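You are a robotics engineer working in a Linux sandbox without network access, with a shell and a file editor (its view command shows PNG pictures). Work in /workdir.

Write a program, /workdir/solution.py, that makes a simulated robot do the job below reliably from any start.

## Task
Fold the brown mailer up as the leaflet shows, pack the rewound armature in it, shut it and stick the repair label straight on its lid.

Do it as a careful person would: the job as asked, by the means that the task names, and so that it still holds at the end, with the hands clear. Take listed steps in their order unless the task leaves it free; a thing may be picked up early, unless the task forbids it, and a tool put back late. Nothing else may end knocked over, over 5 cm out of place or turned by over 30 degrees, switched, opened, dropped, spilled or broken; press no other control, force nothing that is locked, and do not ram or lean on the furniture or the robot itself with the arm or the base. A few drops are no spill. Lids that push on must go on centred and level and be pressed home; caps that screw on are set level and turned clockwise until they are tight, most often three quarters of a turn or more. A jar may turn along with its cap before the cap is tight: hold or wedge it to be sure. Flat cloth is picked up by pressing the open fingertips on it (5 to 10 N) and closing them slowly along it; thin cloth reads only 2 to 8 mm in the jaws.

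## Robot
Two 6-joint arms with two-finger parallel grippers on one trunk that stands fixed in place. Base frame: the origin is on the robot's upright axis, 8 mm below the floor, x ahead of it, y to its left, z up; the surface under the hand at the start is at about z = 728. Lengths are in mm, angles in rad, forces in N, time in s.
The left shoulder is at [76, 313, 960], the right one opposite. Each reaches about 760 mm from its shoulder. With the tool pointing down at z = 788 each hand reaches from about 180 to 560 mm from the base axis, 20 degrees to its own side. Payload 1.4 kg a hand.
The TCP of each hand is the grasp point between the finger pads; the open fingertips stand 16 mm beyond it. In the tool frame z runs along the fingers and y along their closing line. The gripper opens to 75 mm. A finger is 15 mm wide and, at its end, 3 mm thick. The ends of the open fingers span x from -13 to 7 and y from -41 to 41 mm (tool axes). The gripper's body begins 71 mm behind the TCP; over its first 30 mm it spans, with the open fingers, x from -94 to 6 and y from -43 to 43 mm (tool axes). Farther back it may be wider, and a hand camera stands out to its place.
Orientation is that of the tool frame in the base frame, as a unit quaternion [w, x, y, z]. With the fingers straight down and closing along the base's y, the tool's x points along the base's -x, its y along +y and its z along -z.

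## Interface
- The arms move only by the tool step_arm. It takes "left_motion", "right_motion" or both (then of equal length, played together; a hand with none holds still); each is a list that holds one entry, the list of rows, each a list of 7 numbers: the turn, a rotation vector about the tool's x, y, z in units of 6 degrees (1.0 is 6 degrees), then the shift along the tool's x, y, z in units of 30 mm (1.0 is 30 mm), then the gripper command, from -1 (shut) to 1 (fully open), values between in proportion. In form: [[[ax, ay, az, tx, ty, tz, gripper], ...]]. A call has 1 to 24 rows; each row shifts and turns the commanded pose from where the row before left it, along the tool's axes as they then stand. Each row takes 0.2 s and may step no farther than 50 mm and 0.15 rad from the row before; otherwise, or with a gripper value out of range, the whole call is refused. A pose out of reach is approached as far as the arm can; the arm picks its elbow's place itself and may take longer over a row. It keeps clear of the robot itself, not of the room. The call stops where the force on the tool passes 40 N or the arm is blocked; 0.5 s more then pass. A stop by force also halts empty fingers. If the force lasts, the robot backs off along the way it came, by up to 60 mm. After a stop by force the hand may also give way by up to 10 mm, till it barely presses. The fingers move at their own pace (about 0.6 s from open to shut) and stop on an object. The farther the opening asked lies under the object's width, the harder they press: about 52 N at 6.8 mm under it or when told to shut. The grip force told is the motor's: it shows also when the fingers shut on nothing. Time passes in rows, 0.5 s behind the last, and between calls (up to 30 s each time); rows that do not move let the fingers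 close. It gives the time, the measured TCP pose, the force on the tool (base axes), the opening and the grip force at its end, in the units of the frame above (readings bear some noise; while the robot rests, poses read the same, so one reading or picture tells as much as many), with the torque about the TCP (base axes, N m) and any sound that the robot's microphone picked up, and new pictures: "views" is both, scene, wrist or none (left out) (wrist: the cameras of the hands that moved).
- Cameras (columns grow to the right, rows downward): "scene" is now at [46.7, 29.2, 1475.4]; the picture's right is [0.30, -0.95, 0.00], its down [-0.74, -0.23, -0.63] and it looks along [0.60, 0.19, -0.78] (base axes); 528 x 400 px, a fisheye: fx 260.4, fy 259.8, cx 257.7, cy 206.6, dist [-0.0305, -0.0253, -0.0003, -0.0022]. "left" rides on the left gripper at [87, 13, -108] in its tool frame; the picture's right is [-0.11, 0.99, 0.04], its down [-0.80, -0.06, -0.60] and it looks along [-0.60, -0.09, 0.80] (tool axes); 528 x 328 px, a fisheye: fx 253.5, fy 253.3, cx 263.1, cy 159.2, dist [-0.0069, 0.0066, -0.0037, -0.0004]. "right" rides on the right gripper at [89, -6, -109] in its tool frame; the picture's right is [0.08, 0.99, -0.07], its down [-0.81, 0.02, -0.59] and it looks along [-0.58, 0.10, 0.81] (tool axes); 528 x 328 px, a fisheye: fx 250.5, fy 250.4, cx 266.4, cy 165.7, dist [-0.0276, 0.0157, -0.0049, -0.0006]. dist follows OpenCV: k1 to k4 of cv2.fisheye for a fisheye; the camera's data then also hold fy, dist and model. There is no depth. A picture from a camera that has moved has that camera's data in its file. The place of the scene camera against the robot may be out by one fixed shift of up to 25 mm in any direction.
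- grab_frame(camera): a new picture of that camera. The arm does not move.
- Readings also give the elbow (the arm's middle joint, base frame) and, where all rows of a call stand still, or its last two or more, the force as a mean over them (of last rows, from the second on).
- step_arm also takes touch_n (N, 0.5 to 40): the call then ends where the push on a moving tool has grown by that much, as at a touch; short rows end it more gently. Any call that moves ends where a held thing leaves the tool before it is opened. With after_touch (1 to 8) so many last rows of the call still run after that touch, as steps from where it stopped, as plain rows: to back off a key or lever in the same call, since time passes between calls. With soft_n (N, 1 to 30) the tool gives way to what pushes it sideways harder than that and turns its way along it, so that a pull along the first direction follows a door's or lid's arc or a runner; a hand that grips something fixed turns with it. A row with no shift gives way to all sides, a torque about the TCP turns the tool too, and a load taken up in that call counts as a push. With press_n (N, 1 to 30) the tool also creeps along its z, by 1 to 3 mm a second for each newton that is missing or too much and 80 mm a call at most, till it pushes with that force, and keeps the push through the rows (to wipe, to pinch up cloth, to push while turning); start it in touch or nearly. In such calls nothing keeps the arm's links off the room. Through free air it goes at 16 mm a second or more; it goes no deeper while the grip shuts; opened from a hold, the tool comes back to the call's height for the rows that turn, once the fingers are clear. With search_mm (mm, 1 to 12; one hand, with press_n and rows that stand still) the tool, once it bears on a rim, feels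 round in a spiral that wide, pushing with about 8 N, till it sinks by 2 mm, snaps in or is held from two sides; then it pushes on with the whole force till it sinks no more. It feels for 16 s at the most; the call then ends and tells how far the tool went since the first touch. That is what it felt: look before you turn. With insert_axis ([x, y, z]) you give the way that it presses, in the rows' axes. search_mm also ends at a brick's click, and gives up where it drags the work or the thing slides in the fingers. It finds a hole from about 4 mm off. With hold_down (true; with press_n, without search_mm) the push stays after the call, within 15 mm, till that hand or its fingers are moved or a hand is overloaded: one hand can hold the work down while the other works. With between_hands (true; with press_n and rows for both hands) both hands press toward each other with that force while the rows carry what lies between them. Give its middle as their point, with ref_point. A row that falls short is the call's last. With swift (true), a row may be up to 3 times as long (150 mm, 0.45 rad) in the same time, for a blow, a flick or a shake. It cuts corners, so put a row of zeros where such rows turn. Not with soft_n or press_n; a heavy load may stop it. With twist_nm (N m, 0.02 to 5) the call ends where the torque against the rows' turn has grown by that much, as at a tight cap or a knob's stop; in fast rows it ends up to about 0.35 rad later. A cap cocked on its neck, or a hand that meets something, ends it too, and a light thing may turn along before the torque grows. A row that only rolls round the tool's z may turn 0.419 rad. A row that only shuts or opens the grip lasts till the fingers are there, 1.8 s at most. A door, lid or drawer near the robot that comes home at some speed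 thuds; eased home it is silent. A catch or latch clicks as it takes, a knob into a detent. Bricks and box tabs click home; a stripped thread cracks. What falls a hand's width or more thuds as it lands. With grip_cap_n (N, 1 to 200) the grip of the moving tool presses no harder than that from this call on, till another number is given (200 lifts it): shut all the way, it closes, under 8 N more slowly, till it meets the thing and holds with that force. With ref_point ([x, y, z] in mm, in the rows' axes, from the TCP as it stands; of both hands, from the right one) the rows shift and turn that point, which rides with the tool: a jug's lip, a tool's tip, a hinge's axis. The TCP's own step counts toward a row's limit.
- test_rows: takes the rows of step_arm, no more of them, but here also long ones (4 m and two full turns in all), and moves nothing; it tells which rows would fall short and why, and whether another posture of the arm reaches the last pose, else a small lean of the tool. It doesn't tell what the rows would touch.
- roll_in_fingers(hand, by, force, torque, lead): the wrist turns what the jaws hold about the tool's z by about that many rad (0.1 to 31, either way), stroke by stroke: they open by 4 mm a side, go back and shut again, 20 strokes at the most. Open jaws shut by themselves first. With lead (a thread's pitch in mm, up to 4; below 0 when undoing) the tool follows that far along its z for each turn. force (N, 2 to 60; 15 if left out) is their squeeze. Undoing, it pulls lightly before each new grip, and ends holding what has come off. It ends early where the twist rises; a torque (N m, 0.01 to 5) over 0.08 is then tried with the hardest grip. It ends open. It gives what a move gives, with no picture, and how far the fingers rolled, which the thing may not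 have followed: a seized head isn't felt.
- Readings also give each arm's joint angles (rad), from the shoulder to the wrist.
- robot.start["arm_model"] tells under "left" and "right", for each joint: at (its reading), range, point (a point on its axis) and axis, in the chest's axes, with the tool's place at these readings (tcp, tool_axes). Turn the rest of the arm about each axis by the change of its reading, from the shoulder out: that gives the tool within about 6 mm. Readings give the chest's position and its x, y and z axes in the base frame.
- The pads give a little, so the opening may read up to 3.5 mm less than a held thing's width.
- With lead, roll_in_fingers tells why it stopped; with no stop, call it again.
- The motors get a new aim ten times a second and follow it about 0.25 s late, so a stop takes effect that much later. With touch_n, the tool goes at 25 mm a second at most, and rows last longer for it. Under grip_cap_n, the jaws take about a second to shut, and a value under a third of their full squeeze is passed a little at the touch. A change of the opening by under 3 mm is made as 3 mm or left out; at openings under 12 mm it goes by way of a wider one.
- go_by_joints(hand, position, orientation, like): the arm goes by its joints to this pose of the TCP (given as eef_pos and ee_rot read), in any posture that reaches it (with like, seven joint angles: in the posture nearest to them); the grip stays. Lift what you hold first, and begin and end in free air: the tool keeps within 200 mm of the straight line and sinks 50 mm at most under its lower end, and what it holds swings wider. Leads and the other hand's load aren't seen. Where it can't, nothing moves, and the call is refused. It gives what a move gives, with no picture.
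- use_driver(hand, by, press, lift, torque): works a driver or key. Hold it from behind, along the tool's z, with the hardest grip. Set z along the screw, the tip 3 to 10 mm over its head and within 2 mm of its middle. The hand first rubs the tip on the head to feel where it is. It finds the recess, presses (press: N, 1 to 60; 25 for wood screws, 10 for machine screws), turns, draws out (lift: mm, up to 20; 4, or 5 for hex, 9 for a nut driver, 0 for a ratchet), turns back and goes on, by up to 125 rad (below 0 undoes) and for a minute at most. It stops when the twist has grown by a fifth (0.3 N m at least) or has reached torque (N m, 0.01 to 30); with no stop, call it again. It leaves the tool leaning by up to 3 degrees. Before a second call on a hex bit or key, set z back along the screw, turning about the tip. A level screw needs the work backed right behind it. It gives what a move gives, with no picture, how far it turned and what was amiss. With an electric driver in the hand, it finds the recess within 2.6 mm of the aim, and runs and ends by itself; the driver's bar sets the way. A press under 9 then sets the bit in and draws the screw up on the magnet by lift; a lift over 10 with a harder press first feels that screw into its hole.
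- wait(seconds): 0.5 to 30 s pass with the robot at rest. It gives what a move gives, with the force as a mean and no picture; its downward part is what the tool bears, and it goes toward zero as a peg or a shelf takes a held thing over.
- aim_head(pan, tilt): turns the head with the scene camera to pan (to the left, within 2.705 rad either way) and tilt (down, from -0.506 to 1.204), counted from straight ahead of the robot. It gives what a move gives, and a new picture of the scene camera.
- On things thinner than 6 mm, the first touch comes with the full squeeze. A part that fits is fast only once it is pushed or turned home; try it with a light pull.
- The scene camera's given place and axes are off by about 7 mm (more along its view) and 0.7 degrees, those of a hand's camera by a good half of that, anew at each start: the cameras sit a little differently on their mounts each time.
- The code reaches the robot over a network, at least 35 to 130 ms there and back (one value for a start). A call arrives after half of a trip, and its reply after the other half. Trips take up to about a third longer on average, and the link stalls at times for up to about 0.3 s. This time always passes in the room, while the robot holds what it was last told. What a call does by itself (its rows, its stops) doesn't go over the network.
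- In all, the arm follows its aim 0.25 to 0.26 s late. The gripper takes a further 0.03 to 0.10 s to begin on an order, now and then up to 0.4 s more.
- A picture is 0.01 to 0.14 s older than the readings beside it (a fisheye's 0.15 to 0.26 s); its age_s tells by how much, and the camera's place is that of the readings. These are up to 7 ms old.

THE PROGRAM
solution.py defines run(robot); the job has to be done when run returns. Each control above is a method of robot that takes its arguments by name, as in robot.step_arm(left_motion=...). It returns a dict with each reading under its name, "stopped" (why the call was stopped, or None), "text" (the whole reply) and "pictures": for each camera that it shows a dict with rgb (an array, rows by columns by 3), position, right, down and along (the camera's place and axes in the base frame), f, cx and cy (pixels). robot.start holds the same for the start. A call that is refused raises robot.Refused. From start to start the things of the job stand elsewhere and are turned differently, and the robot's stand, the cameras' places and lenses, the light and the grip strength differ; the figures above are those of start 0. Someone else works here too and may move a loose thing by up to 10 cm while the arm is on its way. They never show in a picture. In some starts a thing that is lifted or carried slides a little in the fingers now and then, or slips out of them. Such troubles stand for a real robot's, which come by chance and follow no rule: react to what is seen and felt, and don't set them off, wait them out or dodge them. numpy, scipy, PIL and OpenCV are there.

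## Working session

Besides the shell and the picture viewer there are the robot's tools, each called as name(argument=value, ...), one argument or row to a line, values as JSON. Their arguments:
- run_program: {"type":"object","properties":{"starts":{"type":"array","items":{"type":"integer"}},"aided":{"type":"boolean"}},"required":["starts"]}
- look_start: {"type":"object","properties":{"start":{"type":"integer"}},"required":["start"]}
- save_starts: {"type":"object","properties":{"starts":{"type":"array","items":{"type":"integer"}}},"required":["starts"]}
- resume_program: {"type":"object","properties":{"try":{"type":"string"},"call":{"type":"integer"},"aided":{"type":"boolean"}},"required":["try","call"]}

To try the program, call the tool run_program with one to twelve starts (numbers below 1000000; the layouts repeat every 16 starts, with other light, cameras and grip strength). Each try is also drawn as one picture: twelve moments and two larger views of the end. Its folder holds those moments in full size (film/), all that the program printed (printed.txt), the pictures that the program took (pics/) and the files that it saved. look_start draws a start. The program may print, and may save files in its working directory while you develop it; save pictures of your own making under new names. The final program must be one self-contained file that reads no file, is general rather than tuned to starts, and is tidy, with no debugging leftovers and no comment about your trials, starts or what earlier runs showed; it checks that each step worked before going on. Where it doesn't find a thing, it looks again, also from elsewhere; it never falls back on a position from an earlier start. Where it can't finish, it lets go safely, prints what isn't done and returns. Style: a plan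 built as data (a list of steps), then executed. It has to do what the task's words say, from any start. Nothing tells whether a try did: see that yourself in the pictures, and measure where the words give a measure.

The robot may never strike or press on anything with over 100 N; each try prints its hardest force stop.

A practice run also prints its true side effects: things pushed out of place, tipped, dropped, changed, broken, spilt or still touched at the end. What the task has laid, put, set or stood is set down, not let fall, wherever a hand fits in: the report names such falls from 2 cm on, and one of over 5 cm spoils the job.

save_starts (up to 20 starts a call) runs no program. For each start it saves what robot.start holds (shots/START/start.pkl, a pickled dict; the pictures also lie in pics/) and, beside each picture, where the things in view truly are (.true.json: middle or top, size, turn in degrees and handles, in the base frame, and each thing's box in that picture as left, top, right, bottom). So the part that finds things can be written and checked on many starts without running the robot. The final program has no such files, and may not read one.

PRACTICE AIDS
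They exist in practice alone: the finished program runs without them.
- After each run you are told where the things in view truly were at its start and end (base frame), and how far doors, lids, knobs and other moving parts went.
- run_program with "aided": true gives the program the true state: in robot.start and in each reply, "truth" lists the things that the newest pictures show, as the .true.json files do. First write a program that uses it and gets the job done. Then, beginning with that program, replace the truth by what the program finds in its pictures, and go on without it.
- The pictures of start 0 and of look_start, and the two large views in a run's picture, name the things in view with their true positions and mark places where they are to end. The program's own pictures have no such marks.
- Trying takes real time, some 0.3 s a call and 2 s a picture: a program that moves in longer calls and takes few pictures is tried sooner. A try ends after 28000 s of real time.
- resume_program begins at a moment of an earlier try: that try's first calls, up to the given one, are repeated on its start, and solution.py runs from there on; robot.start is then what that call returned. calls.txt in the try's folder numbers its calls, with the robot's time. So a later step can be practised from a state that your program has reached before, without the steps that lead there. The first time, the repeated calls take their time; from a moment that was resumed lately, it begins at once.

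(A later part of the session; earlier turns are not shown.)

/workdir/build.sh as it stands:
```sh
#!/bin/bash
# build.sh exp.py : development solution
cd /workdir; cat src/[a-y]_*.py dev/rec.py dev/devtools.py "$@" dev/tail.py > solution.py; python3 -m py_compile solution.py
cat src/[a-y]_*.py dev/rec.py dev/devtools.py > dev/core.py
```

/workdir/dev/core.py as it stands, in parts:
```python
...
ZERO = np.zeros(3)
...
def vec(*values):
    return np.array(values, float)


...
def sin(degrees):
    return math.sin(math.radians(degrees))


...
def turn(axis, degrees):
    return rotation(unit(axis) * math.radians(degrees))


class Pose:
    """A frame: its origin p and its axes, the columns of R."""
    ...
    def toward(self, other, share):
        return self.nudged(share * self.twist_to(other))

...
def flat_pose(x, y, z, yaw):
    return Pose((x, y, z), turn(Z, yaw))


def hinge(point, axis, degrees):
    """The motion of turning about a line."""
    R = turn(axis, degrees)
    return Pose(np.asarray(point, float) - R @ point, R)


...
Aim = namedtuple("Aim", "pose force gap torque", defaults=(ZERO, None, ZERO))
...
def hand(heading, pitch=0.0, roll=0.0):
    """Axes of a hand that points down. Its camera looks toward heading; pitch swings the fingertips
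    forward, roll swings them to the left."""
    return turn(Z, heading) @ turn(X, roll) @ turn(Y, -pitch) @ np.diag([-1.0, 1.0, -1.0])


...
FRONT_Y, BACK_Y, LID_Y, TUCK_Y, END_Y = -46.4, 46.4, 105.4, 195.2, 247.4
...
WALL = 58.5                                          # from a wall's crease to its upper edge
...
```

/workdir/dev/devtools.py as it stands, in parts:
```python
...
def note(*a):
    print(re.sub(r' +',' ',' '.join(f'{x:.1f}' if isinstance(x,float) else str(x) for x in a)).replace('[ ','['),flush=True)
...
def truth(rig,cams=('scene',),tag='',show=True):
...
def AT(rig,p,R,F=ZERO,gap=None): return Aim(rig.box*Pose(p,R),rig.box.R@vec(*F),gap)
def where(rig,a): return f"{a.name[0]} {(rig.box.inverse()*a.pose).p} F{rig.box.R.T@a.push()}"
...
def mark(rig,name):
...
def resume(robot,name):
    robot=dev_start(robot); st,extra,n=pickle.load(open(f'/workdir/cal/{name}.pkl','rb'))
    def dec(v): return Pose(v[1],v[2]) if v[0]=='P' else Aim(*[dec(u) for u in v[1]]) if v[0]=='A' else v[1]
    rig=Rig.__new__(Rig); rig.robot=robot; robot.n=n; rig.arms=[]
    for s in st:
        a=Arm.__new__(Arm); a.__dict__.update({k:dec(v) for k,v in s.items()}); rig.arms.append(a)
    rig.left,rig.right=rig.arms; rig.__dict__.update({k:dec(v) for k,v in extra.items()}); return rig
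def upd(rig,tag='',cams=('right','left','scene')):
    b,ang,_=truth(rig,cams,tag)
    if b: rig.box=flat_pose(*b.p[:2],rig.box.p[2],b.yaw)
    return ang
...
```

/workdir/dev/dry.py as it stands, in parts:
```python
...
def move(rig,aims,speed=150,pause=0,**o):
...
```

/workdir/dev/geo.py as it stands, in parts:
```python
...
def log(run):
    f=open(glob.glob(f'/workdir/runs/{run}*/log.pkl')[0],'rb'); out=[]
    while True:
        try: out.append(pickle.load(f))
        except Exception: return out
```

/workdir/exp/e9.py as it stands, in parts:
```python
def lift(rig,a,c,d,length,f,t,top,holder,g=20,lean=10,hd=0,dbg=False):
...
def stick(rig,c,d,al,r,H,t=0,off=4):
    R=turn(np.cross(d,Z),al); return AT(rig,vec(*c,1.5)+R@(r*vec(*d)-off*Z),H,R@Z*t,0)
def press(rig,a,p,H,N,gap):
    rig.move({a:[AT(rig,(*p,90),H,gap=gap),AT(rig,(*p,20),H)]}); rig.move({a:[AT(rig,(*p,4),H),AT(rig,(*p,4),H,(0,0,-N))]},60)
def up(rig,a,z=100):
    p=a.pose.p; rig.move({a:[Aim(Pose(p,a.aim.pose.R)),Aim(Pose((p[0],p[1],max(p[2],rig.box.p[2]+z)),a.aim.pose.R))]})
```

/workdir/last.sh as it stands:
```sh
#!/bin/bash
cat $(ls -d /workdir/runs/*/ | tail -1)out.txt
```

View /workdir/tmp/m.png

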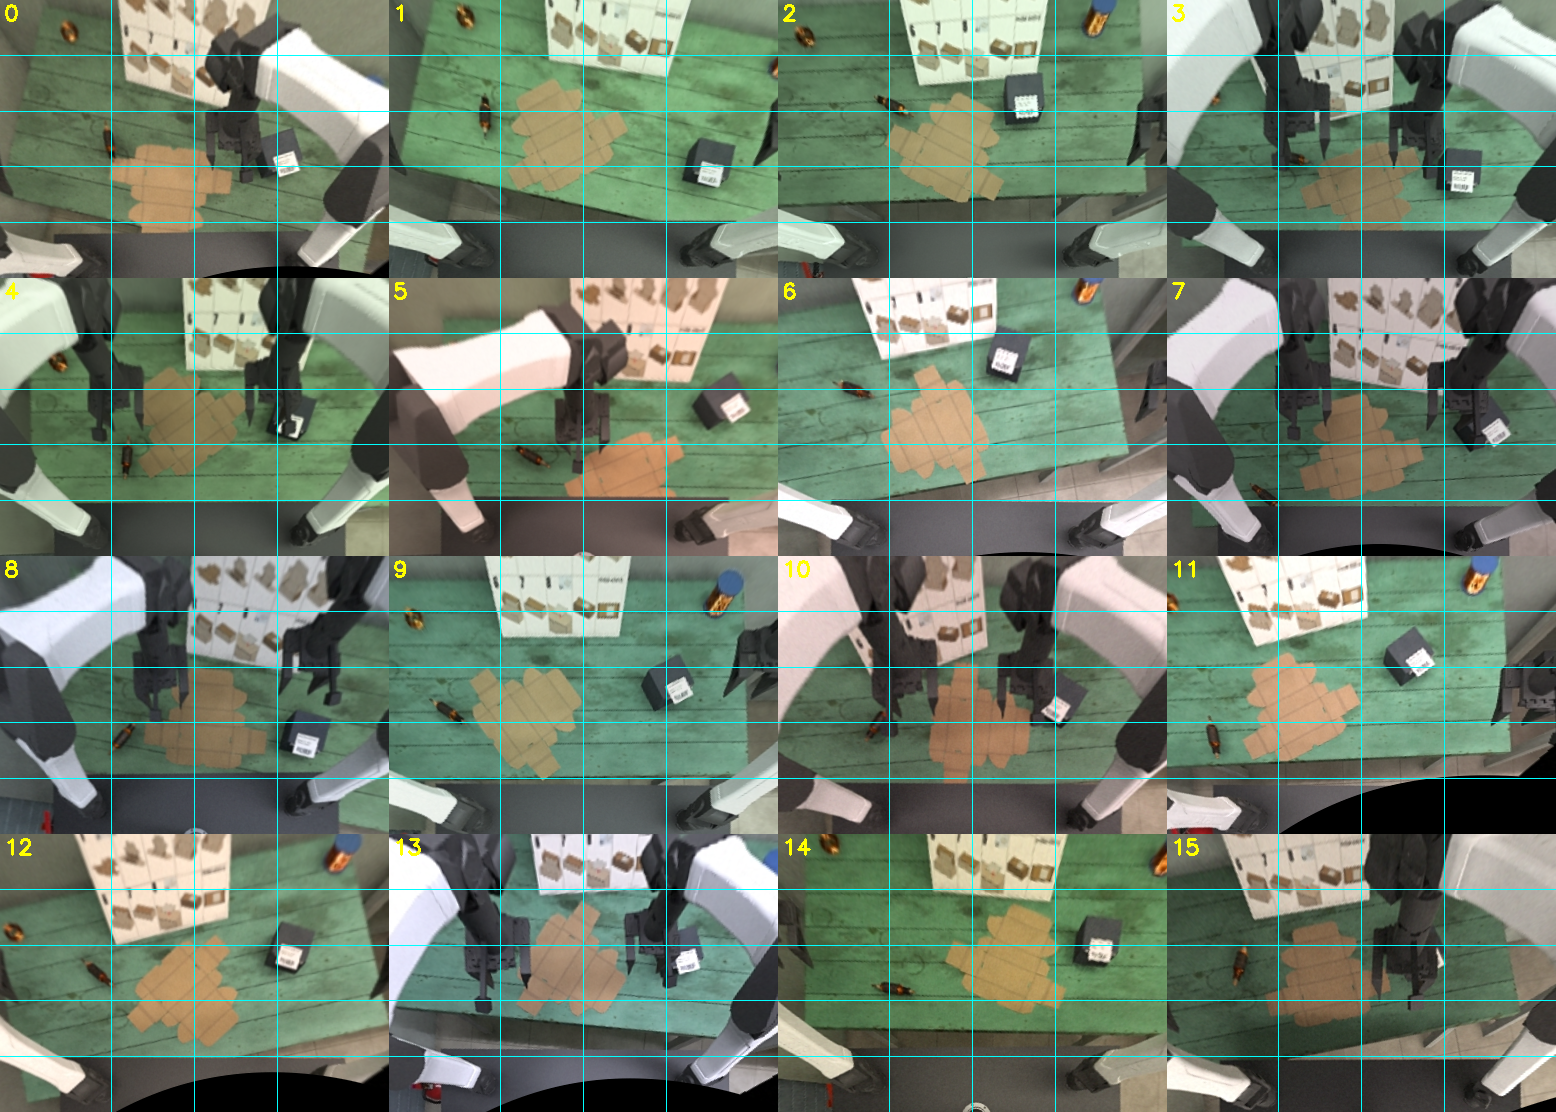

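```bash
cd /workdir && cat > exp/e11.py <<'EOF'
x=25; H0=hand(0,0)
def floor(b): return hinge((0,BACK_Y,1.5),-X,b)
def held(rig,b,f,F=ZERO,T=0,box=None,gap=0):
    box=box or rig.box
    P=box*floor(b)*hinge((0,FRONT_Y,1.5),-X,f); tip=P*Pose((x,FRONT_Y-WALL+35,1.5),turn(X,90)@H0); F=box.R@vec(*F)
    return Aim(tip,F,gap,np.cross(P((x,FRONT_Y,1.5))-tip.p,F)-T*box.R@X)
def run(robot):
    rig=resume(robot,'side'); L,R=rig.arms
    rig.move({R:AT(rig,(0,-130,50),hand(0))})
    press(rig,L,(x,70),hand(0,0,-45),16,0)
    if lift(rig,R,(x,BACK_Y),-Y,151.2,11,2,30,L).get('B',9)<2: return
    mark(rig,'x1')
    def scoop(b,depth,gap,F=ZERO,z=0):
        H=turn(X,55)@H0
        return AT(rig,floor(b)((x,FRONT_Y-WALL+depth,z))+H@vec(0,gap/2,0),H,floor(b).R@vec(*F),gap)
    rig.move({R:[scoop(0,-25,50,z=40),scoop(0,-15,50,z=10)]})
    rig.move({R:[scoop(0,-12,50,(0,0,-1.5),2.5),scoop(0,8,50,(0,1.5,-1.5),2.5)]},60); note(where(rig,R)); upd(rig)
    rig.move({R:[scoop(8,15,45,(0,2,1.5)),scoop(20,25,30,(0,1.5,2)),scoop(35,35,14,(0,.5,1))]},60); note(where(rig,R)); truth(rig,('right','left'))
    rig.move({R:held(rig,35,0)},grip_cap_n=25,pause=1); note(where(rig,R),R.gap); truth(rig,('right','left'))
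    rig.move({R:[held(rig,b,0,floor(b).R@Z*t) for b,t in ((50,1),(65,1.4),(50,.5),(40,0))]},100)
    rig.move({L:[AT(rig,(x,70,4),hand(0,0,-45)),AT(rig,(x,90,130),hand(0,0,-45)),AT(rig,(x,270,150),hand(0,0,-45))]})
    rig.move({R:[held(rig,40-f,f,(0,0,-V),T) for f,V,T in ((10,3,200),(20,5,300),(30,5,200),(40,5,100))]},80); note(where(rig,R)); upd(rig)
    rig.move({R:[held(rig,0,f,(0,0,-7),2*f) for f in (60,75,90,100)]},100); note(where(rig,R)); upd(rig)
    mark(rig,'x2')
EOF
./build.sh exp/e2.py exp/e9.py exp/e11.py && python3 dev/dry.py
```

```text
(no output)
```

resume_program(
  try="025_start7",
  call=28,
  aided=true,
)

```text
start 7: the program ran to its end; ended at 71 s after 35 calls; force stops 0; side effects: post box front is still touched; picture: runs/032_start7/film.png
truly, at the start (base frame, mm): brown mailer middle [335.0, 4.0, 724.0], turned -75.0 degrees; rewound armature middle [213.0, 337.0, 741.0], turned 52.0 degrees; brown mailer inside top [339.0, 5.0, 726.0], turned -75.0 degrees; repair label middle [413.0, -435.0, 798.0], turned -54.0 degrees; brown mailer left back ear middle [378.0, 134.0, 724.0], turned to 0.0 degrees (shut 90.0, open 0.0); brown mailer left outer wall middle [302.0, 128.0, 724.0], turned to -0.0 degrees (shut 90.0, open 0.0); brown mailer left wall top middle [294.0, 160.0, 724.0], turned to -0.0 degrees (shut 90.0, open 0.0); brown mailer left lid wing middle [453.0, 147.0, 724.0], turned to 0.0 degrees (shut 90.0, open 0.0); brown mailer left inner wall middle [286.0, 191.0, 724.0], turned to -0.0 degrees (shut 90.0, open 0.0); brown mailer back wall middle [408.0, 24.0, 724.0], turned to -0.0 degrees (shut 90.0, open 0.0); brown mailer right inner wall middle [383.0, -182.0, 724.0], turned to -0.0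 degrees (shut 90.0, open 0.0); brown mailer left front ear middle [234.0, 97.0, 724.0], turned to -0.0 degrees (shut 90.0, open 0.0); brown mailer right wall top middle [375.0, -151.0, 724.0], turned to -0.0 degrees (shut 90.0, open 0.0); brown mailer lid middle [480.0, 42.0, 724.0], turned to -0.0 degrees (shut 90.0, open 0.0); brown mailer right outer wall middle [367.0, -119.0, 724.0], turned to -0.0 degrees (shut 90.0, open 0.0); brown mailer right front ear middle [292.0, -126.0, 724.0], turned to -0.0 degrees (shut 90.0, open 0.0)
truly, at the end (base frame, mm): brown mailer middle [347.0, -52.0, 724.0], turned -14.0 degrees; rewound armature middle [213.0, 337.0, 741.0], turned 52.0 degrees; brown mailer inside top [348.0, -48.0, 726.0], turned -14.0 degrees; repair label middle [413.0, -435.0, 798.0], turned -54.0 degrees; brown mailer front wall middle [337.0, -93.0, 753.0], turned to 98.9 degrees (shut 90.0, open 0.0); brown mailer right front ear middle [448.0, -122.0, 752.0], turned to 0.0 degrees (shut 90.0, open 0.0); brown mailer right outer wall middle [471.0, -84.0, 725.0], turned to 0.7 degrees (shut 90.0, open 0.0); brown mailer back wall middle [366.0, 20.0, 735.0], turned to 21.6 degrees (shut 90.0, open 0.0); brown mailer tuck flap middle [400.0, 150.0, 790.0], turned to -0.0 degrees (shut 90.0, open 0.0); brown mailer left front ear middle [226.0, -64.0, 752.0], turned to 0.0 degrees (shut 90.0, open 0.0); brown mailer right back ear middle [477.0, -11.0, 735.0], turned to 0.1 degrees (shut 90.0, open 0.0); brown mailer right wall top middle [503.0, -92.0, 725.0], turned to 0.0 degrees (shut 90.0, open 0.0); brown mailer left outer wall middle [223.0, -20.0, 725.0], turned to 0.6 degrees (shut 90.0, open 0.0); brown mailer right inner wall middle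 [534.0, -100.0, 726.0], turned to 0.0 degrees (shut 90.0, open 0.0); brown mailer left back ear middle [254.0, 47.0, 735.0], turned to 0.1 degrees (shut 90.0, open 0.0); brown mailer lid middle [383.0, 87.0, 763.0], turned to 0.6 degrees (shut 90.0, open 0.0)
truly, parts that move: brown mailer left back ear turns from 90 (shut) to 0 (open) degrees: 0 at the start, 0 to 0.1 on the way, 0.1 at the end; brown mailer left outer wall turns from 90 (shut) to 0 (open) degrees: -0 at the start, -0 to 2.2 on the way, 0.6 at the end; brown mailer left wall top turns from 90 (shut) to 0 (open) degrees: -0 at the start, -0.7 to -0 on the way, -0.7 at the end; brown mailer left lid wing turns from 90 (shut) to 0 (open) degrees: 0 at the start, 0 to 0 on the way, 0 at the end; brown mailer left inner wall turns from 90 (shut) to 0 (open) degrees: -0 at the start, -0 to -0 on the way, -0 at the end; brown mailer back wall turns from 90 (shut) to 0 (open) degrees: -0 at the start, -0 to 37.9 on the way, 21.6 at the end; brown mailer right inner wall turns from 90 (shut) to 0 (open) degrees: -0 at the start, -0 to -0 on the way, 0 at the end; brown mailer left front ear turns from 90 (shut) to 0 (open) degrees: -0 at the start, -0 to -0 on the way, 0 at the end
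```

```bash
cd /workdir && ./last.sh
```

```text
[25.2 -100.2 -0.1] r [25.2 -90.4 1.8] F[-0. 10.4 -3.2] l [24.3 70. 0.3] F[0.2 -5.2 -15. ]
[24.5 -83.6 70.8] r [24.5 -73.7 72.5] F[0.4 9.3 -1.1]
#38 ([348.0, -46.0, 744.0], -15.0, 24) B=24 F=8 Lo=2 Ro=2
#42 free ([347.0, -51.0, 727.0], -15.0, 4) B=3
MARK x1 42
r [25.9 -81.4 21.9] F[0. 1.8 -1.4]
#47 ([347.0, -51.0, 727.0], -15.0, 4) B=3
r [23.9 -48.1 67.6] F[0.3 0.7 1.7]
#50 ([349.0, -44.0, 749.0], -15.0, 31) B=30 F=5 Lo=2 Ro=2
r [24. -51.5 62.4] F[-0.1 -0.2 1.5] 2.3
#53 ([349.0, -44.0, 749.0], -15.0, 31) B=30 F=5 Lo=2 Ro=2
r [24.5 -65.9 14.4] F[0.2 0.3 -5.5]
#59 ([347.0, -52.0, 724.0], -15.0, 0) B=21 F=38
r [24.3 -42.7 23.6] F[0. -1.1 -6.8]
#63 ([347.0, -52.0, 724.0], -14.0, 0) B=21 F=98
MARK x2 63
```

```bash
cd /workdir && cat > exp/e12.py <<'EOF'
def run(robot):
    rig=resume(robot,'x2'); L,R=rig.arms
    H=hand(0,0,-50); S=lambda al,r,t=0,off=4:stick(rig,(x,BACK_Y),Y,al,r,H,t,off)
    def both(al,r,M,f):
        s=S(al,r,M/r); return s,held(rig,0,f,(0,.5*M/r*sin(al),-8),max(0,4*(f-49)))
    def go(P,v=100):
        A=[both(*p) for p in P]; rig.move({L:[a for a,b in A],R:[b for a,b in A]},v); note(where(rig,L),where(rig,R)); return upd(rig)
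    rig.move({L:[AT(rig,(x,265,30),H),AT(rig,(x,215,30),H)]})
    go([(22,180,0,100),(40,175,80,100),(55,150,110,100),(65,90,130,100)])
    go([(75,50,150,95),(90,50,180,80),(105,50,210,60),(120,50,240,50)])
    for t in (0,5,15,30,60):
        go([(120,50,200,50),(132,50,260,48),(142,50,330,48)])
        for k in range(0,t,30): rig.robot.wait(seconds=min(30,t-k))
        note('held',t)
        go([(120,50,150,50),(100,50,50,50),(80,50,0,50),(65,50,0,50)])
    mark(rig,'x3')
EOF
./build.sh exp/e2.py exp/e9.py exp/e11.py exp/e12.py && python3 dev/dry.py
```

```text
(no output)
```

resume_program(
  try="032_start7",
  call=63,
  aided=true,
)

```text
start 7: the program ran to its end; ended at 211 s after 54 calls; force stops 0; side effects: post box front is still touched; picture: runs/033_start7/film.png
truly, at the start (base frame, mm): brown mailer middle [335.0, 4.0, 724.0], turned -75.0 degrees; rewound armature middle [213.0, 337.0, 741.0], turned 52.0 degrees; brown mailer inside top [339.0, 5.0, 726.0], turned -75.0 degrees; repair label middle [413.0, -435.0, 798.0], turned -54.0 degrees; brown mailer left back ear middle [378.0, 134.0, 724.0], turned to 0.0 degrees (shut 90.0, open 0.0); brown mailer left outer wall middle [302.0, 128.0, 724.0], turned to -0.0 degrees (shut 90.0, open 0.0); brown mailer left wall top middle [294.0, 160.0, 724.0], turned to -0.0 degrees (shut 90.0, open 0.0); brown mailer left lid wing middle [453.0, 147.0, 724.0], turned to 0.0 degrees (shut 90.0, open 0.0); brown mailer left inner wall middle [286.0, 191.0, 724.0], turned to -0.0 degrees (shut 90.0, open 0.0); brown mailer back wall middle [408.0, 24.0, 724.0], turned to -0.0 degrees (shut 90.0, open 0.0); brown mailer right inner wall middle [383.0, -182.0, 724.0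], turned to -0.0 degrees (shut 90.0, open 0.0); brown mailer left front ear middle [234.0, 97.0, 724.0], turned to -0.0 degrees (shut 90.0, open 0.0); brown mailer right wall top middle [375.0, -151.0, 724.0], turned to -0.0 degrees (shut 90.0, open 0.0); brown mailer lid middle [480.0, 42.0, 724.0], turned to -0.0 degrees (shut 90.0, open 0.0); brown mailer right outer wall middle [367.0, -119.0, 724.0], turned to -0.0 degrees (shut 90.0, open 0.0); brown mailer right front ear middle [292.0, -126.0, 724.0], turned to -0.0 degrees (shut 90.0, open 0.0)
truly, at the end (base frame, mm): brown mailer middle [346.0, -64.0, 725.0], turned -14.0 degrees; rewound armature middle [213.0, 337.0, 741.0], turned 52.0 degrees; brown mailer inside top [347.0, -60.0, 726.0], turned -14.0 degrees; repair label middle [413.0, -435.0, 798.0], turned -54.0 degrees; brown mailer front wall middle [329.0, -127.0, 747.0], turned to 49.2 degrees (shut 90.0, open 0.0); brown mailer back wall middle [358.0, -14.0, 754.0], turned to 80.1 degrees (shut 90.0, open 0.0); brown mailer lid middle [362.0, -1.0, 827.0], turned to -0.2 degrees (shut 90.0, open 0.0); brown mailer right front ear middle [441.0, -155.0, 746.0], turned to 0.0 degrees (shut 90.0, open 0.0); brown mailer right lid wing middle [467.0, -28.0, 826.0], turned to 0.2 degrees (shut 90.0, open 0.0); brown mailer right back ear middle [470.0, -42.0, 752.0], turned to -1.2 degrees (shut 90.0, open 0.0); brown mailer tuck flap middle [365.0, 10.0, 897.0], turned to 1.1 degrees (shut 90.0, open 0.0); brown mailer right outer wall middle [470.0, -96.0, 725.0], turned to 0.4 degrees (shut 90.0, open 0.0); brown mailer left front ear middle [218.0, -98.0, 746.0], turned to 0.0 degrees (shut 90.0, open 0.0); brown mailer left lid wing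 middle [257.0, 26.0, 826.0], turned to 0.0 degrees (shut 90.0, open 0.0); brown mailer left back ear middle [247.0, 15.0, 752.0], turned to -1.2 degrees (shut 90.0, open 0.0); brown mailer left outer wall middle [222.0, -32.0, 725.0], turned to 0.3 degrees (shut 90.0, open 0.0)
truly, parts that move: brown mailer left back ear turns from 90 (shut) to 0 (open) degrees: 0 at the start, -3.9 to 0.1 on the way, -1.2 at the end; brown mailer left outer wall turns from 90 (shut) to 0 (open) degrees: -0 at the start, -0 to 2.2 on the way, 0.3 at the end; brown mailer left wall top turns from 90 (shut) to 0 (open) degrees: -0 at the start, -1.5 to -0 on the way, -0.6 at the end; brown mailer left lid wing turns from 90 (shut) to 0 (open) degrees: 0 at the start, 0 to 0 on the way, 0 at the end; brown mailer left inner wall turns from 90 (shut) to 0 (open) degrees: -0 at the start, -0 to -0 on the way, -0 at the end; brown mailer back wall turns from 90 (shut) to 0 (open) degrees: -0 at the start, -0 to 137.3 on the way, 80.1 at the end; brown mailer right inner wall turns from 90 (shut) to 0 (open) degrees: -0 at the start, -0 to -0 on the way, -0 at the end; brown mailer left front ear turns from 90 (shut) to 0 (open) degrees: -0 at the start, -0 to -0 on the way, 0 at the end
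```

```bash
cd /workdir && ./last.sh
```

```text
l [25.4 91.3 83.2] F[-0.1 -3.6 -1.3] r [23.3 -42.4 23.3] F[0.2 -0.4 -7.7]
#68 ([347.0, -53.0, 728.0], -14.0, 5) B=53 F=104 lid=5 tuck=1
l [26.1 17.8 53.8] F[-0.1 -3.3 -3.4] r [23.7 -68.3 18.3] F[-0.4 6.1 -11.3]
#72 ([346.0, -59.0, 724.0], -14.0, 0) B=113 F=50 lid=1 tuck=1
l [25.7 5.6 38.8] F[0.1 -4.3 -5.8] r [23.6 -63.9 17.2] F[-0. 3. -8.7]
#76 ([346.0, -59.0, 724.0], -14.0, 0) B=136 F=47 Lbe=-2 Rbe=-2 lid=1 tuck=1
held 0
l [24.8 71.7 46. ] F[-0.3 -0.4 -0.2] r [23.5 -63.5 17.5] F[0.3 -0.8 -7.6]
#80 ([346.0, -59.0, 725.0], -14.0, 0) B=66 F=49 Lbe=-1 Rbe=-1 lid=1 tuck=1
l [23.9 26.6 17.3] F[0.4 -8.4 -4.2] r [23.3 -65.6 17.3] F[-0.4 3.3 -9.2]
#84 ([346.0, -61.0, 724.0], -15.0, 0) B=135 F=47 Lbe=-1 Rbe=-1 tuck=1
held 5
l [25.4 71.4 46. ] F[-0.1 -0.4 -0.2] r [23.9 -63.9 17.4] F[-0.2 -0.8 -7.7]
#89 ([346.0, -62.0, 724.0], -15.0, 0) B=77 F=49 Lbe=-1 Rbe=-1 tuck=1
l [23.4 20.8 24. ] F[0.4 -7.5 -4.8] r [23.5 -63.5 17. ] F[-0.1 2.6 -8.3]
#93 ([346.0, -62.0, 724.0], -15.0, 0) B=137 F=47 Lbe=-3 Rbe=-3 tuck=1
held 15
l [26.4 71. 46.2] F[-0.6 0.1 0.1] r [23.7 -63.3 17.4] F[0.1 -1.2 -7.2]
#98 ([346.0, -62.0, 724.0], -15.0, 0) B=80 F=49 Lbe=-1 Rbe=-1 tuck=1
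l [25.3 16.9 27.5] F[0.2 -6.7 -4.8] r [23.6 -64. 17.1] F[-0. 3. -8.8]
#102 ([346.0, -63.0, 724.0], -15.0, 0) B=136 F=47 Lbe=-2 Rbe=-2 tuck=1
held 30
l [24.6 72.3 44.5] F[0.1 -0.5 -0.2] r [24.5 -63.3 17.4] F[0.2 -0.8 -7.4]
#107 ([346.0, -63.0, 725.0], -15.0, 0) B=80 F=49 Lbe=-1 Rbe=-1 tuck=1
l [24.3 18.8 26.2] F[0.4 -7.1 -5.1] r [24.3 -63.7 16.9] F[-0.2 2.3 -8.2]
#111 ([346.0, -63.0, 724.0], -15.0, 0) B=137 F=47 Lbe=-2 Rbe=-2 tuck=1
held 60
l [24.6 71.7 46.8] F[-0.6 -0.1 -0.2] r [24.1 -63.4 17.2] F[0.4 -0.7 -7.5]
#117 ([346.0, -64.0, 725.0], -14.0, 0) B=80 F=49 Lbe=-1 Rbe=-1 tuck=1
MARK x3 117
```

```bash
cd /workdir
cat > exp/e13.py <<'EOF'
def run(robot):
    rig=resume(robot,'x3'); L,R=rig.arms
    rig.move({L:[AT(rig,(x,150,60),hand(0,0,-50)),Aim(Pose((330,300,900),hand(-20,0,-20)))]})
    b0=rig.box; goal=flat_pose(365,-10,b0.p[2],-65)
    rig.move({R:[held(rig,0,f,(0,0,-3),4*(f-49)) for f in (65,80)]+[held(rig,0,80,(0,0,-1.5),120,b0.toward(goal,s)) for s in np.linspace(0,1,6)]},100)
    rig.box=goal; note(where(rig,R)); upd(rig)
    rig.move({R:[held(rig,0,70,(0,0,-1)),held(rig,0,70,gap=30)]},100)
    a=R.aim; rig.move({R:[Aim(a.pose*Pose((0,0,-50))),AT(rig,(0,-100,110),hand(25))]},100); upd(rig)
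    mark(rig,'x4')
    press(rig,L,(-70,18),hand(70,20,-45),12,0)
    def S(al,M,r=48): return stick(rig,(35,FRONT_Y),-Y,al,r,hand(100,np.interp(al,(50,110),(10,35))),M/r,6)
    rig.move({R:[AT(rig,(35,-110,90),hand(100,10),gap=0),AT(rig,(35,-110,30),hand(100,10))]})
    for P in ([(50,0),(70,80),(90,170)],[(105,210),(120,240),(135,270)],[(143,380)],[(150,450)],[(152,550)]):
        rig.move({R:[S(*p) for p in P]},80); note(where(rig,R)); upd(rig)
    rig.robot.wait(seconds=10)
    rig.move({R:[S(*p) for p in ((135,150),(110,50),(90,0),(70,0))]},80); upd(rig)
    up(rig,R,100); mark(rig,'x5')
EOF
./build.sh exp/e2.py exp/e9.py exp/e11.py exp/e13.py && python3 dev/dry.py
```

```text
run 679 right 2/2 (0, ['plate 11']) (1, ['plate 0'])
```

```bash
cd /workdir && cat > exp/e13.py <<'EOF'
def run(robot):
    rig=resume(robot,'x3'); L,R=rig.arms
    rig.move({L:[AT(rig,(x,150,60),hand(0,0,-50)),Aim(Pose((330,300,900),hand(-20,0,-20)))]})
    b0=rig.box; goal=flat_pose(365,-15,b0.p[2],-75)
    rig.move({R:[held(rig,0,f,(0,0,-3),4*(f-49)) for f in (65,80)]+[held(rig,0,80,(0,0,-1.5),120,b0.toward(goal,s)) for s in np.linspace(0,1,6)]},100)
    rig.box=goal; note(where(rig,R)); upd(rig)
    rig.move({R:[held(rig,0,80,(0,0,-1)),held(rig,0,70,gap=30)]},100,grip_cap_n=200)
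    a=R.aim; rig.move({R:[Aim(a.pose*Pose((0,0,-50))),AT(rig,(100,-30,110),hand(60))]},100); upd(rig)
    mark(rig,'x4')
    press(rig,R,(60,20),hand(90,25,45),12,0)
    def S(al,M,r=48): return stick(rig,(-45,FRONT_Y),-Y,al,r,hand(0,10,20),M/r,6)
    rig.move({L:[AT(rig,(-150,-110,110),hand(0,10,20),gap=0),AT(rig,(-45,-105,80),hand(0,10,20)),AT(rig,(-45,-105,20),hand(0,10,20))]})
    for P in ([(40,0),(55,0),(70,80),(90,170)],[(105,210),(120,240),(135,270)],[(143,380)],[(150,450)],[(152,550)]):
        rig.move({L:[S(*p) for p in P]},80); note(where(rig,L)); upd(rig)
    rig.robot.wait(seconds=10)
    rig.move({L:[S(*p) for p in ((135,150),(110,50),(90,0),(70,0))]},80); upd(rig)
    up(rig,L,100); mark(rig,'x5')
EOF
./build.sh exp/e2.py exp/e9.py exp/e11.py exp/e13.py && python3 dev/dry.py
```

```text
run 675 right 1/2 (0, ['UNREACHED 1deg 0mm q=[ 41.  14. 136.  16.  99. 116.]']) 
run 679 left 3/3 (0, ['plate 5']) (2, ['plate 0'])
run 681 left 1/4 (0, ['plate 12']) 
```

resume_program(
  try="033_start7",
  call=117,
  aided=true,
)

```text
start 7: the program ran to its end; ended at 255 s after 39 calls; force stops 0; side effects: post box is still touched; post box right dust is still touched; picture: runs/034_start7/film.png
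truly, at the start (base frame, mm): brown mailer middle [335.0, 4.0, 724.0], turned -75.0 degrees; rewound armature middle [213.0, 337.0, 741.0], turned 52.0 degrees; brown mailer inside top [339.0, 5.0, 726.0], turned -75.0 degrees; repair label middle [413.0, -435.0, 798.0], turned -54.0 degrees; brown mailer left back ear middle [378.0, 134.0, 724.0], turned to 0.0 degrees (shut 90.0, open 0.0); brown mailer left outer wall middle [302.0, 128.0, 724.0], turned to -0.0 degrees (shut 90.0, open 0.0); brown mailer left wall top middle [294.0, 160.0, 724.0], turned to -0.0 degrees (shut 90.0, open 0.0); brown mailer left lid wing middle [453.0, 147.0, 724.0], turned to 0.0 degrees (shut 90.0, open 0.0); brown mailer left inner wall middle [286.0, 191.0, 724.0], turned to -0.0 degrees (shut 90.0, open 0.0); brown mailer back wall middle [408.0, 24.0, 724.0], turned to -0.0 degrees (shut 90.0, open 0.0); brown mailer right inner wall middle [383.0, -182.0, 724.0], turned to -0.0 degrees (shut 90.0, open 0.0); brown mailer left front ear middle [234.0, 97.0, 724.0], turned to -0.0 degrees (shut 90.0, open 0.0); brown mailer right wall top middle [375.0, -151.0, 724.0], turned to -0.0 degrees (shut 90.0, open 0.0); brown mailer lid middle [480.0, 42.0, 724.0], turned to -0.0 degrees (shut 90.0, open 0.0); brown mailer right outer wall middle [367.0, -119.0, 724.0], turned to -0.0 degrees (shut 90.0, open 0.0); brown mailer right front ear middle [292.0, -126.0, 724.0], turned to -0.0 degrees (shut 90.0, open 0.0)
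truly, at the end (base frame, mm): brown mailer middle [404.0, -10.0, 724.0], turned -89.0 degrees; rewound armature middle [213.0, 337.0, 741.0], turned 52.0 degrees; brown mailer inside top [408.0, -10.0, 726.0], turned -89.0 degrees; repair label middle [413.0, -435.0, 798.0], turned -54.0 degrees; brown mailer right outer wall middle [406.0, -138.0, 725.0], turned to 0.0 degrees (shut 90.0, open 0.0); brown mailer right back ear middle [465.0, -124.0, 750.0], turned to -1.2 degrees (shut 90.0, open 0.0); brown mailer right front ear middle [353.0, -126.0, 752.0], turned to 0.0 degrees (shut 90.0, open 0.0); brown mailer right wall top middle [407.0, -171.0, 725.0], turned to 0.0 degrees (shut 90.0, open 0.0); brown mailer back wall middle [463.0, -9.0, 751.0], turned to 64.8 degrees (shut 90.0, open 0.0); brown mailer front wall middle [350.0, -11.0, 753.0], turned to 76.0 degrees (shut 90.0, open 0.0); brown mailer left front ear middle [349.0, 104.0, 752.0], turned to 0.0 degrees (shut 90.0, open 0.0); brown mailer right lid wing middle [497.0, -117.0, 818.0], turned to -1.6 degrees (shut 90.0, open 0.0); brown mailer right inner wall middle [408.0, -203.0, 725.0], turned to -0.0 degrees (shut 90.0, open 0.0); brown mailer lid middle [495.0, -9.0, 818.0], turned to -0.4 degrees (shut 90.0, open 0.0); brown mailer left outer wall middle [402.0, 118.0, 725.0], turned to 0.1 degrees (shut 90.0, open 0.0); brown mailer left back ear middle [461.0, 106.0, 750.0], turned to -1.2 degrees (shut 90.0, open 0.0)
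truly, parts that move: brown mailer left back ear turns from 90 (shut) to 0 (open) degrees: 0 at the start, -3.9 to 0.1 on the way, -1.2 at the end; brown mailer left outer wall turns from 90 (shut) to 0 (open) degrees: -0 at the start, -0 to 0.7 on the way, 0.1 at the end; brown mailer left wall top turns from 90 (shut) to 0 (open) degrees: -0 at the start, -0 to -0 on the way, -0 at the end; brown mailer left lid wing turns from 90 (shut) to 0 (open) degrees: 0 at the start, 0 to 0 on the way, 0 at the end; brown mailer left inner wall turns from 90 (shut) to 0 (open) degrees: -0 at the start, -0 to -0 on the way, -0 at the end; brown mailer back wall turns from 90 (shut) to 0 (open) degrees: -0 at the start, -0 to 137.3 on the way, 64.8 at the end; brown mailer right inner wall turns from 90 (shut) to 0 (open) degrees: -0 at the start, -0 to -0 on the way, -0 at the end; brown mailer left front ear turns from 90 (shut) to 0 (open) degrees: -0 at the start, -0 to -0 on the way, 0 at the end
```

```bash
cd /workdir && ./last.sh
```

```text
r [26.4 -50.2 24.3] F[0.2 -1.2 0.2]
#122 ([368.0, -19.0, 725.0], -75.0, 0) B=74 F=78 Lbe=-1 Rbe=-1
#127 ([372.0, -19.0, 724.0], -73.0, 0) B=74 F=57 Rbe=-1 tuck=1
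MARK x4 127
l [-47.4 -45. 51.2] F[0.2 1.4 1.5]
#134 ([377.0, -16.0, 724.0], -76.0, 0) B=68 F=84 Lbe=-1 Rbe=-1 Rw=-1
l [-48.7 -14.9 37. ] F[0.4 3.2 -3.4]
#138 ([391.0, -11.0, 724.0], -84.0, 0) B=66 F=108 Lbe=-1 Rbe=-1 Rw=-1
l [-47.4 -18.9 27.8] F[-0.1 4.9 -5.7]
#142 ([398.0, -10.0, 724.0], -87.0, 0) B=65 F=126 Lbe=-1 Rbe=-1 Rw=-1
l [-45.7 -21.4 27.7] F[0.2 6.9 -10.9]
#146 ([403.0, -10.0, 724.0], -88.0, 0) B=65 F=127 Lbe=-1 Rbe=-1 Rw=-1
l [-45.5 -24.6 27.2] F[0.2 8.8 -14.6]
#150 ([404.0, -10.0, 724.0], -89.0, 0) B=64 F=128 Lbe=-1 Rbe=-1 Rw=-1
#155 ([404.0, -10.0, 724.0], -89.0, 0) B=64 F=76 Lbe=-1 Rbe=-1 Rw=-1
MARK x5 156
```

View /workdir/runs/034_start7/film.png

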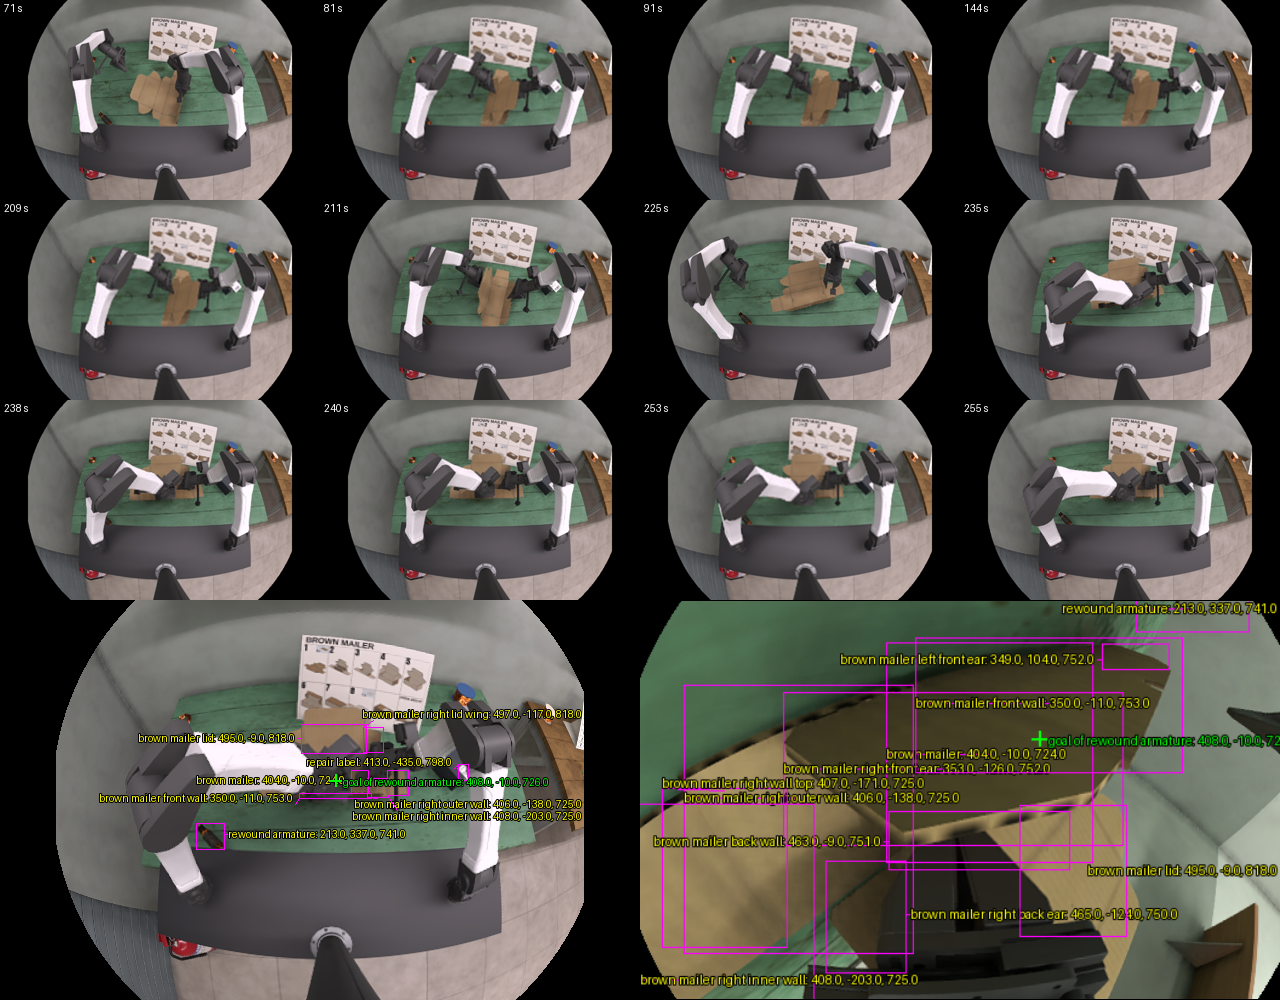

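```bash
cd /workdir && python3 - <<'EOF'
import sys; sys.path.insert(0,'dev')
from geo import *
for n,kw,o,tag in log('034'):
    if n=='step_arm' or n=='wait': print(o['time_s'],o['right_eef_pos'],o['right_force'],o['left_eef_pos'],o['left_force'])
    elif n=='grab_frame' and kw['camera']=='scene': print('    ',[(t['name'][13:],t.get('now',t['centre'])) for t in o['truth'] if t['name'] in('brown mailer','brown mailer back wall')])
EOF
```

```text
213.8 [352.0, -140.8, 748.4] [-1.8, -1.6, 9.9] [333.1, 303.4, 917.1] [3.2, -0.8, -2.1]
219.2 [324.8, -64.3, 756.6] [1.6, 0.8, 1.4] [332.0, 303.5, 917.7] [1.2, -0.9, 0.7]
     [('', [368.0, -19.0, 725.0]), ('back wall', 74.6)]
220.8 [320.8, -69.3, 751.8] [1.1, 0.4, -0.8] [332.0, 303.5, 917.7] [2.2, -0.1, 0.2]
224.8 [364.9, -130.6, 849.7] [-7.6, -2.8, 0.4] [332.0, 303.5, 917.7] [1.8, 0.1, -0.5]
     [('', [372.0, -19.0, 724.0]), ('back wall', 74.5)]
227.8 [409.8, -85.7, 746.4] [-2.8, -0.5, 2.9] [332.0, 303.5, 917.7] [1.4, -0.1, 0.0]
229.6 [409.9, -86.8, 729.3] [-1.5, -2.1, 15.9] [332.0, 303.5, 917.7] [2.1, 0.7, -0.1]
233.4 [409.9, -86.7, 729.6] [-1.4, -1.3, 14.2] [252.1, -3.1, 756.7] [-1.2, 3.1, 2.7]
235.3 [411.9, -86.0, 729.4] [-1.7, -0.3, 12.0] [310.3, 15.3, 787.6] [2.1, -4.6, -3.8]
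     [('', [377.0, -16.0, 724.0]), ('back wall', 68.4)]
236.9 [415.5, -86.4, 729.2] [-1.3, 0.6, 11.3] [346.4, 29.5, 773.0] [-3.9, -0.6, 3.4]
     [('', [391.0, -11.0, 724.0]), ('back wall', 66.0)]
238.3 [416.9, -86.8, 729.0] [-1.8, 1.3, 12.1] [363.5, 36.4, 763.8] [-2.0, -4.9, 1.9]
     [('', [398.0, -10.0, 724.0]), ('back wall', 65.8)]
239.2 [418.7, -88.0, 729.0] [-0.6, -0.5, 11.3] [370.9, 37.0, 763.7] [-8.4, 0.3, 7.9]
     [('', [403.0, -10.0, 724.0]), ('back wall', 65.2)]
240.2 [419.5, -88.4, 729.0] [-0.9, 0.9, 11.0] [373.7, 37.1, 763.4] [-11.3, 0.3, 14.1]
     [('', [404.0, -10.0, 724.0]), ('back wall', 64.8)]
251.0 [419.5, -88.4, 729.0] [0.1, -0.5, 10.2] [373.8, 37.1, 763.5] [-9.9, 0.0, 11.4]
253.4 [419.5, -88.4, 729.0] [-1.9, -0.8, 13.9] [330.0, 37.6, 780.3] [1.5, -1.4, 0.5]
     [('', [404.0, -10.0, 724.0]), ('back wall', 64.8)]
254.8 [419.5, -88.4, 729.0] [-0.9, -1.1, 12.3] [329.9, 38.3, 837.1] [0.3, -0.8, -2.6]
```

```bash
cd /workdir && cat > exp/e14.py <<'EOF'
def run(robot):
    rig=resume(robot,'x2'); L,R=rig.arms
    HL=hand(0,0,-35)
    rig.move({R:[held(rig,0,f,(0,0,-4),4*max(0,f-49)) for f in (80,60,48)]},100)
    rig.move({L:AT(rig,(x,120,160),HL)}); press(rig,L,(x,25),HL,15,0)
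    rig.move({R:held(rig,0,48,gap=25)},100,grip_cap_n=200); rig.move({R:Aim(R.aim.pose*Pose((0,0,-50)))}); upd(rig)
    def S(al,M,r=48): return stick(rig,(x,FRONT_Y),-Y,al,r,hand(0,0,58),M/r)
    hold=L.aim
    def go(P,v=80):
        A=[S(*p) for p in P]; rig.move({R:A,L:[hold._replace(force=hold.force-.4*a.force*(1,1,0)) for a in A]},v); note(where(rig,L),where(rig,R)); upd(rig)
    rig.move({R:[AT(rig,(x,-115,45),hand(0,0,58),gap=0),AT(rig,(x,-110,25),hand(0,0,58))]})
    go([(35,0),(50,0),(70,80),(90,170),(105,210),(120,240,45),(135,270,42)])
    go([(143,350,40)]); go([(148,420,38)])
    rig.move({R:R.aim._replace(force=rig.box.R@vec(0,3.5,-11))})
    H=hand(0,0,-50)
    rig.move({L:[AT(rig,(x,25,4),HL),AT(rig,(x,70,90),HL),AT(rig,(x,265,140),H),AT(rig,(x,265,30),H),AT(rig,(x,215,30),H)]}); note(where(rig,R)); upd(rig)
    hold=R.aim
    def go(P,v=100):
        A=[stick(rig,(x,BACK_Y),Y,al,r,H,M/r) for al,r,M in P]; rig.move({L:A,R:[hold._replace(force=hold.force-.6*a.force*(1,1,0)) for a in A]},v); note(where(rig,L),where(rig,R)); return upd(rig)
    go([(22,180,0),(40,175,80),(55,150,110),(65,90,130),(75,50,150),(90,50,180),(105,50,210),(120,50,240)])
    go([(132,50,260),(142,50,350)]); rig.robot.wait(seconds=10)
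    go([(120,50,150),(100,50,50),(80,50,0),(55,60,0)])
    rig.move({R:[S(*p) for p in ((135,150,42),(110,50),(90,0),(60,0,60))]},80); upd(rig)
    for k in range(2): rig.robot.wait(seconds=15); upd(rig)
    mark(rig,'x3')
EOF
./build.sh exp/e2.py exp/e9.py exp/e11.py exp/e14.py && python3 dev/dry.py
```

```text
(no output)
```

resume_program(
  try="032_start7",
  call=63,
  aided=true,
)

```text
start 7: the program ran to its end; ended at 147 s after 52 calls; force stops 0; side effects: none; picture: runs/035_start7/film.png
truly, at the start (base frame, mm): brown mailer middle [335.0, 4.0, 724.0], turned -75.0 degrees; rewound armature middle [213.0, 337.0, 741.0], turned 52.0 degrees; brown mailer inside top [339.0, 5.0, 726.0], turned -75.0 degrees; repair label middle [413.0, -435.0, 798.0], turned -54.0 degrees; brown mailer left back ear middle [378.0, 134.0, 724.0], turned to 0.0 degrees (shut 90.0, open 0.0); brown mailer left outer wall middle [302.0, 128.0, 724.0], turned to -0.0 degrees (shut 90.0, open 0.0); brown mailer left wall top middle [294.0, 160.0, 724.0], turned to -0.0 degrees (shut 90.0, open 0.0); brown mailer left lid wing middle [453.0, 147.0, 724.0], turned to 0.0 degrees (shut 90.0, open 0.0); brown mailer left inner wall middle [286.0, 191.0, 724.0], turned to -0.0 degrees (shut 90.0, open 0.0); brown mailer back wall middle [408.0, 24.0, 724.0], turned to -0.0 degrees (shut 90.0, open 0.0); brown mailer right inner wall middle [383.0, -182.0, 724.0], turned to -0.0 degrees (shut 90.0, open 0.0); brown mailer left front ear middle [234.0, 97.0, 724.0], turned to -0.0 degrees (shut 90.0, open 0.0); brown mailer right wall top middle [375.0, -151.0, 724.0], turned to -0.0 degrees (shut 90.0, open 0.0); brown mailer lid middle [480.0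, 42.0, 724.0], turned to -0.0 degrees (shut 90.0, open 0.0); brown mailer right outer wall middle [367.0, -119.0, 724.0], turned to -0.0 degrees (shut 90.0, open 0.0); brown mailer right front ear middle [292.0, -126.0, 724.0], turned to -0.0 degrees (shut 90.0, open 0.0)
truly, at the end (base frame, mm): brown mailer middle [349.0, -38.0, 724.0], turned -14.0 degrees; rewound armature middle [213.0, 337.0, 741.0], turned 52.0 degrees; brown mailer inside top [350.0, -34.0, 726.0], turned -14.0 degrees; repair label middle [413.0, -435.0, 798.0], turned -54.0 degrees; brown mailer back wall middle [361.0, 13.0, 754.0], turned to 78.4 degrees (shut 90.0, open 0.0); brown mailer lid middle [365.0, 27.0, 826.0], turned to 0.0 degrees (shut 90.0, open 0.0); brown mailer front wall middle [338.0, -85.0, 754.0], turned to 87.1 degrees (shut 90.0, open 0.0); brown mailer right lid wing middle [470.0, 2.0, 826.0], turned to 0.2 degrees (shut 90.0, open 0.0); brown mailer right back ear middle [473.0, -14.0, 752.0], turned to -1.2 degrees (shut 90.0, open 0.0); brown mailer tuck flap middle [368.0, 41.0, 896.0], turned to 1.1 degrees (shut 90.0, open 0.0); brown mailer right outer wall middle [473.0, -68.0, 725.0], turned to 0.0 degrees (shut 90.0, open 0.0); brown mailer left lid wing middle [259.0, 53.0, 826.0], turned to 0.0 degrees (shut 90.0, open 0.0); brown mailer left back ear middle [249.0, 40.0, 752.0], turned to -1.2 degrees (shut 90.0, open 0.0); brown mailer left front ear middle [225.0, -61.0, 752.0], turned to -9.5 degrees (shut 90.0, open 0.0); brown mailer left outer wall middle [224.0, -8.0, 725.0], turned to 0.2 degrees (shut 90.0, open 0.0); brown mailer right inner wall middle [536.0, -83.0, 725.0], turned to 0.0 degrees (shut 90.0, open 0.0)
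truly, parts that move: brown mailer left back ear turns from 90 (shut) to 0 (open) degrees: 0 at the start, -3.6 to 0.1 on the way, -1.2 at the end; brown mailer left outer wall turns from 90 (shut) to 0 (open) degrees: -0 at the start, -0 to 0.6 on the way, 0.2 at the end; brown mailer left wall top turns from 90 (shut) to 0 (open) degrees: -0 at the start, -0.6 to -0 on the way, -0.6 at the end; brown mailer left lid wing turns from 90 (shut) to 0 (open) degrees: 0 at the start, 0 to 0 on the way, 0 at the end; brown mailer left inner wall turns from 90 (shut) to 0 (open) degrees: -0 at the start, -0 to -0 on the way, -0 at the end; brown mailer back wall turns from 90 (shut) to 0 (open) degrees: -0 at the start, -0 to 137.1 on the way, 78.4 at the end; brown mailer right inner wall turns from 90 (shut) to 0 (open) degrees: -0 at the start, -0 to -0 on the way, 0 at the end; brown mailer left front ear turns from 90 (shut) to 0 (open) degrees: -0 at the start, -21.9 to -0 on the way, -9.5 at the end
```

```bash
cd /workdir && ./last.sh
```

```text
#72 ([348.0, -52.0, 724.0], -14.0, 0) B=21 F=47
l [21.1 26.4 0. ] F[0. -2.4 -15.1] r [26.4 -17. 32.6] F[-0.1 3.5 -3.8]
#77 ([348.0, -52.0, 724.0], -14.0, 0) B=21 F=134
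l [21.1 26.3 0.1] F[0. -2.6 -15.1] r [26.7 -15.7 29.7] F[-0.5 5.4 -7.4]
#81 ([348.0, -52.0, 724.0], -14.0, 0) B=21 F=137 Lfe=-6 Rfe=-6
l [21.1 26.3 0. ] F[0. -2.9 -15.1] r [26.8 -14.3 27.7] F[0. 7.1 -10.2]
#85 ([348.0, -52.0, 724.0], -14.0, 0) B=21 F=141 Lfe=-13 Rfe=-13
r [27.1 -14.3 25.9] F[-0.3 3.4 -11.3]
#90 ([348.0, -52.0, 724.0], -14.0, 0) B=21 F=143 Lfe=-15 Rfe=-15
l [27.6 18.7 52.1] F[-0.3 -3.3 -3.1] r [27. -13.4 24.7] F[-0.2 4.6 -10.7]
#94 ([348.0, -53.0, 724.0], -14.0, 0) B=117 F=145 Lfe=-20 Rfe=-20 lid=1 tuck=1
l [26.9 4.7 39.2] F[-0.1 -4. -6.1] r [26.9 -12.4 24.6] F[-0.2 4.6 -10.7]
#98 ([348.0, -53.0, 724.0], -14.0, 0) B=137 F=145 Lbe=-2 Lfe=-20 Rbe=-2 tuck=1
l [25.7 83.7 49.8] F[0.4 -0.7 -0.3] r [27. -12.5 24.4] F[-0.4 1.5 -10.6]
#103 ([348.0, -53.0, 724.0], -14.0, 0) B=79 F=146 Lbe=-1 Lfe=-21 Rbe=-1 Rfe=-21 tuck=1
#107 ([349.0, -38.0, 724.0], -14.0, 0) B=78 F=87 Lbe=-1 Lfe=-9 Rbe=-1 Rfe=-9 tuck=1
#111 ([349.0, -38.0, 724.0], -14.0, 0) B=78 F=87 Lbe=-1 Lfe=-9 Rbe=-1 tuck=1
#115 ([349.0, -38.0, 724.0], -14.0, 0) B=78 F=87 Lbe=-1 Lfe=-9 Rbe=-1 tuck=1
MARK x3 115
```

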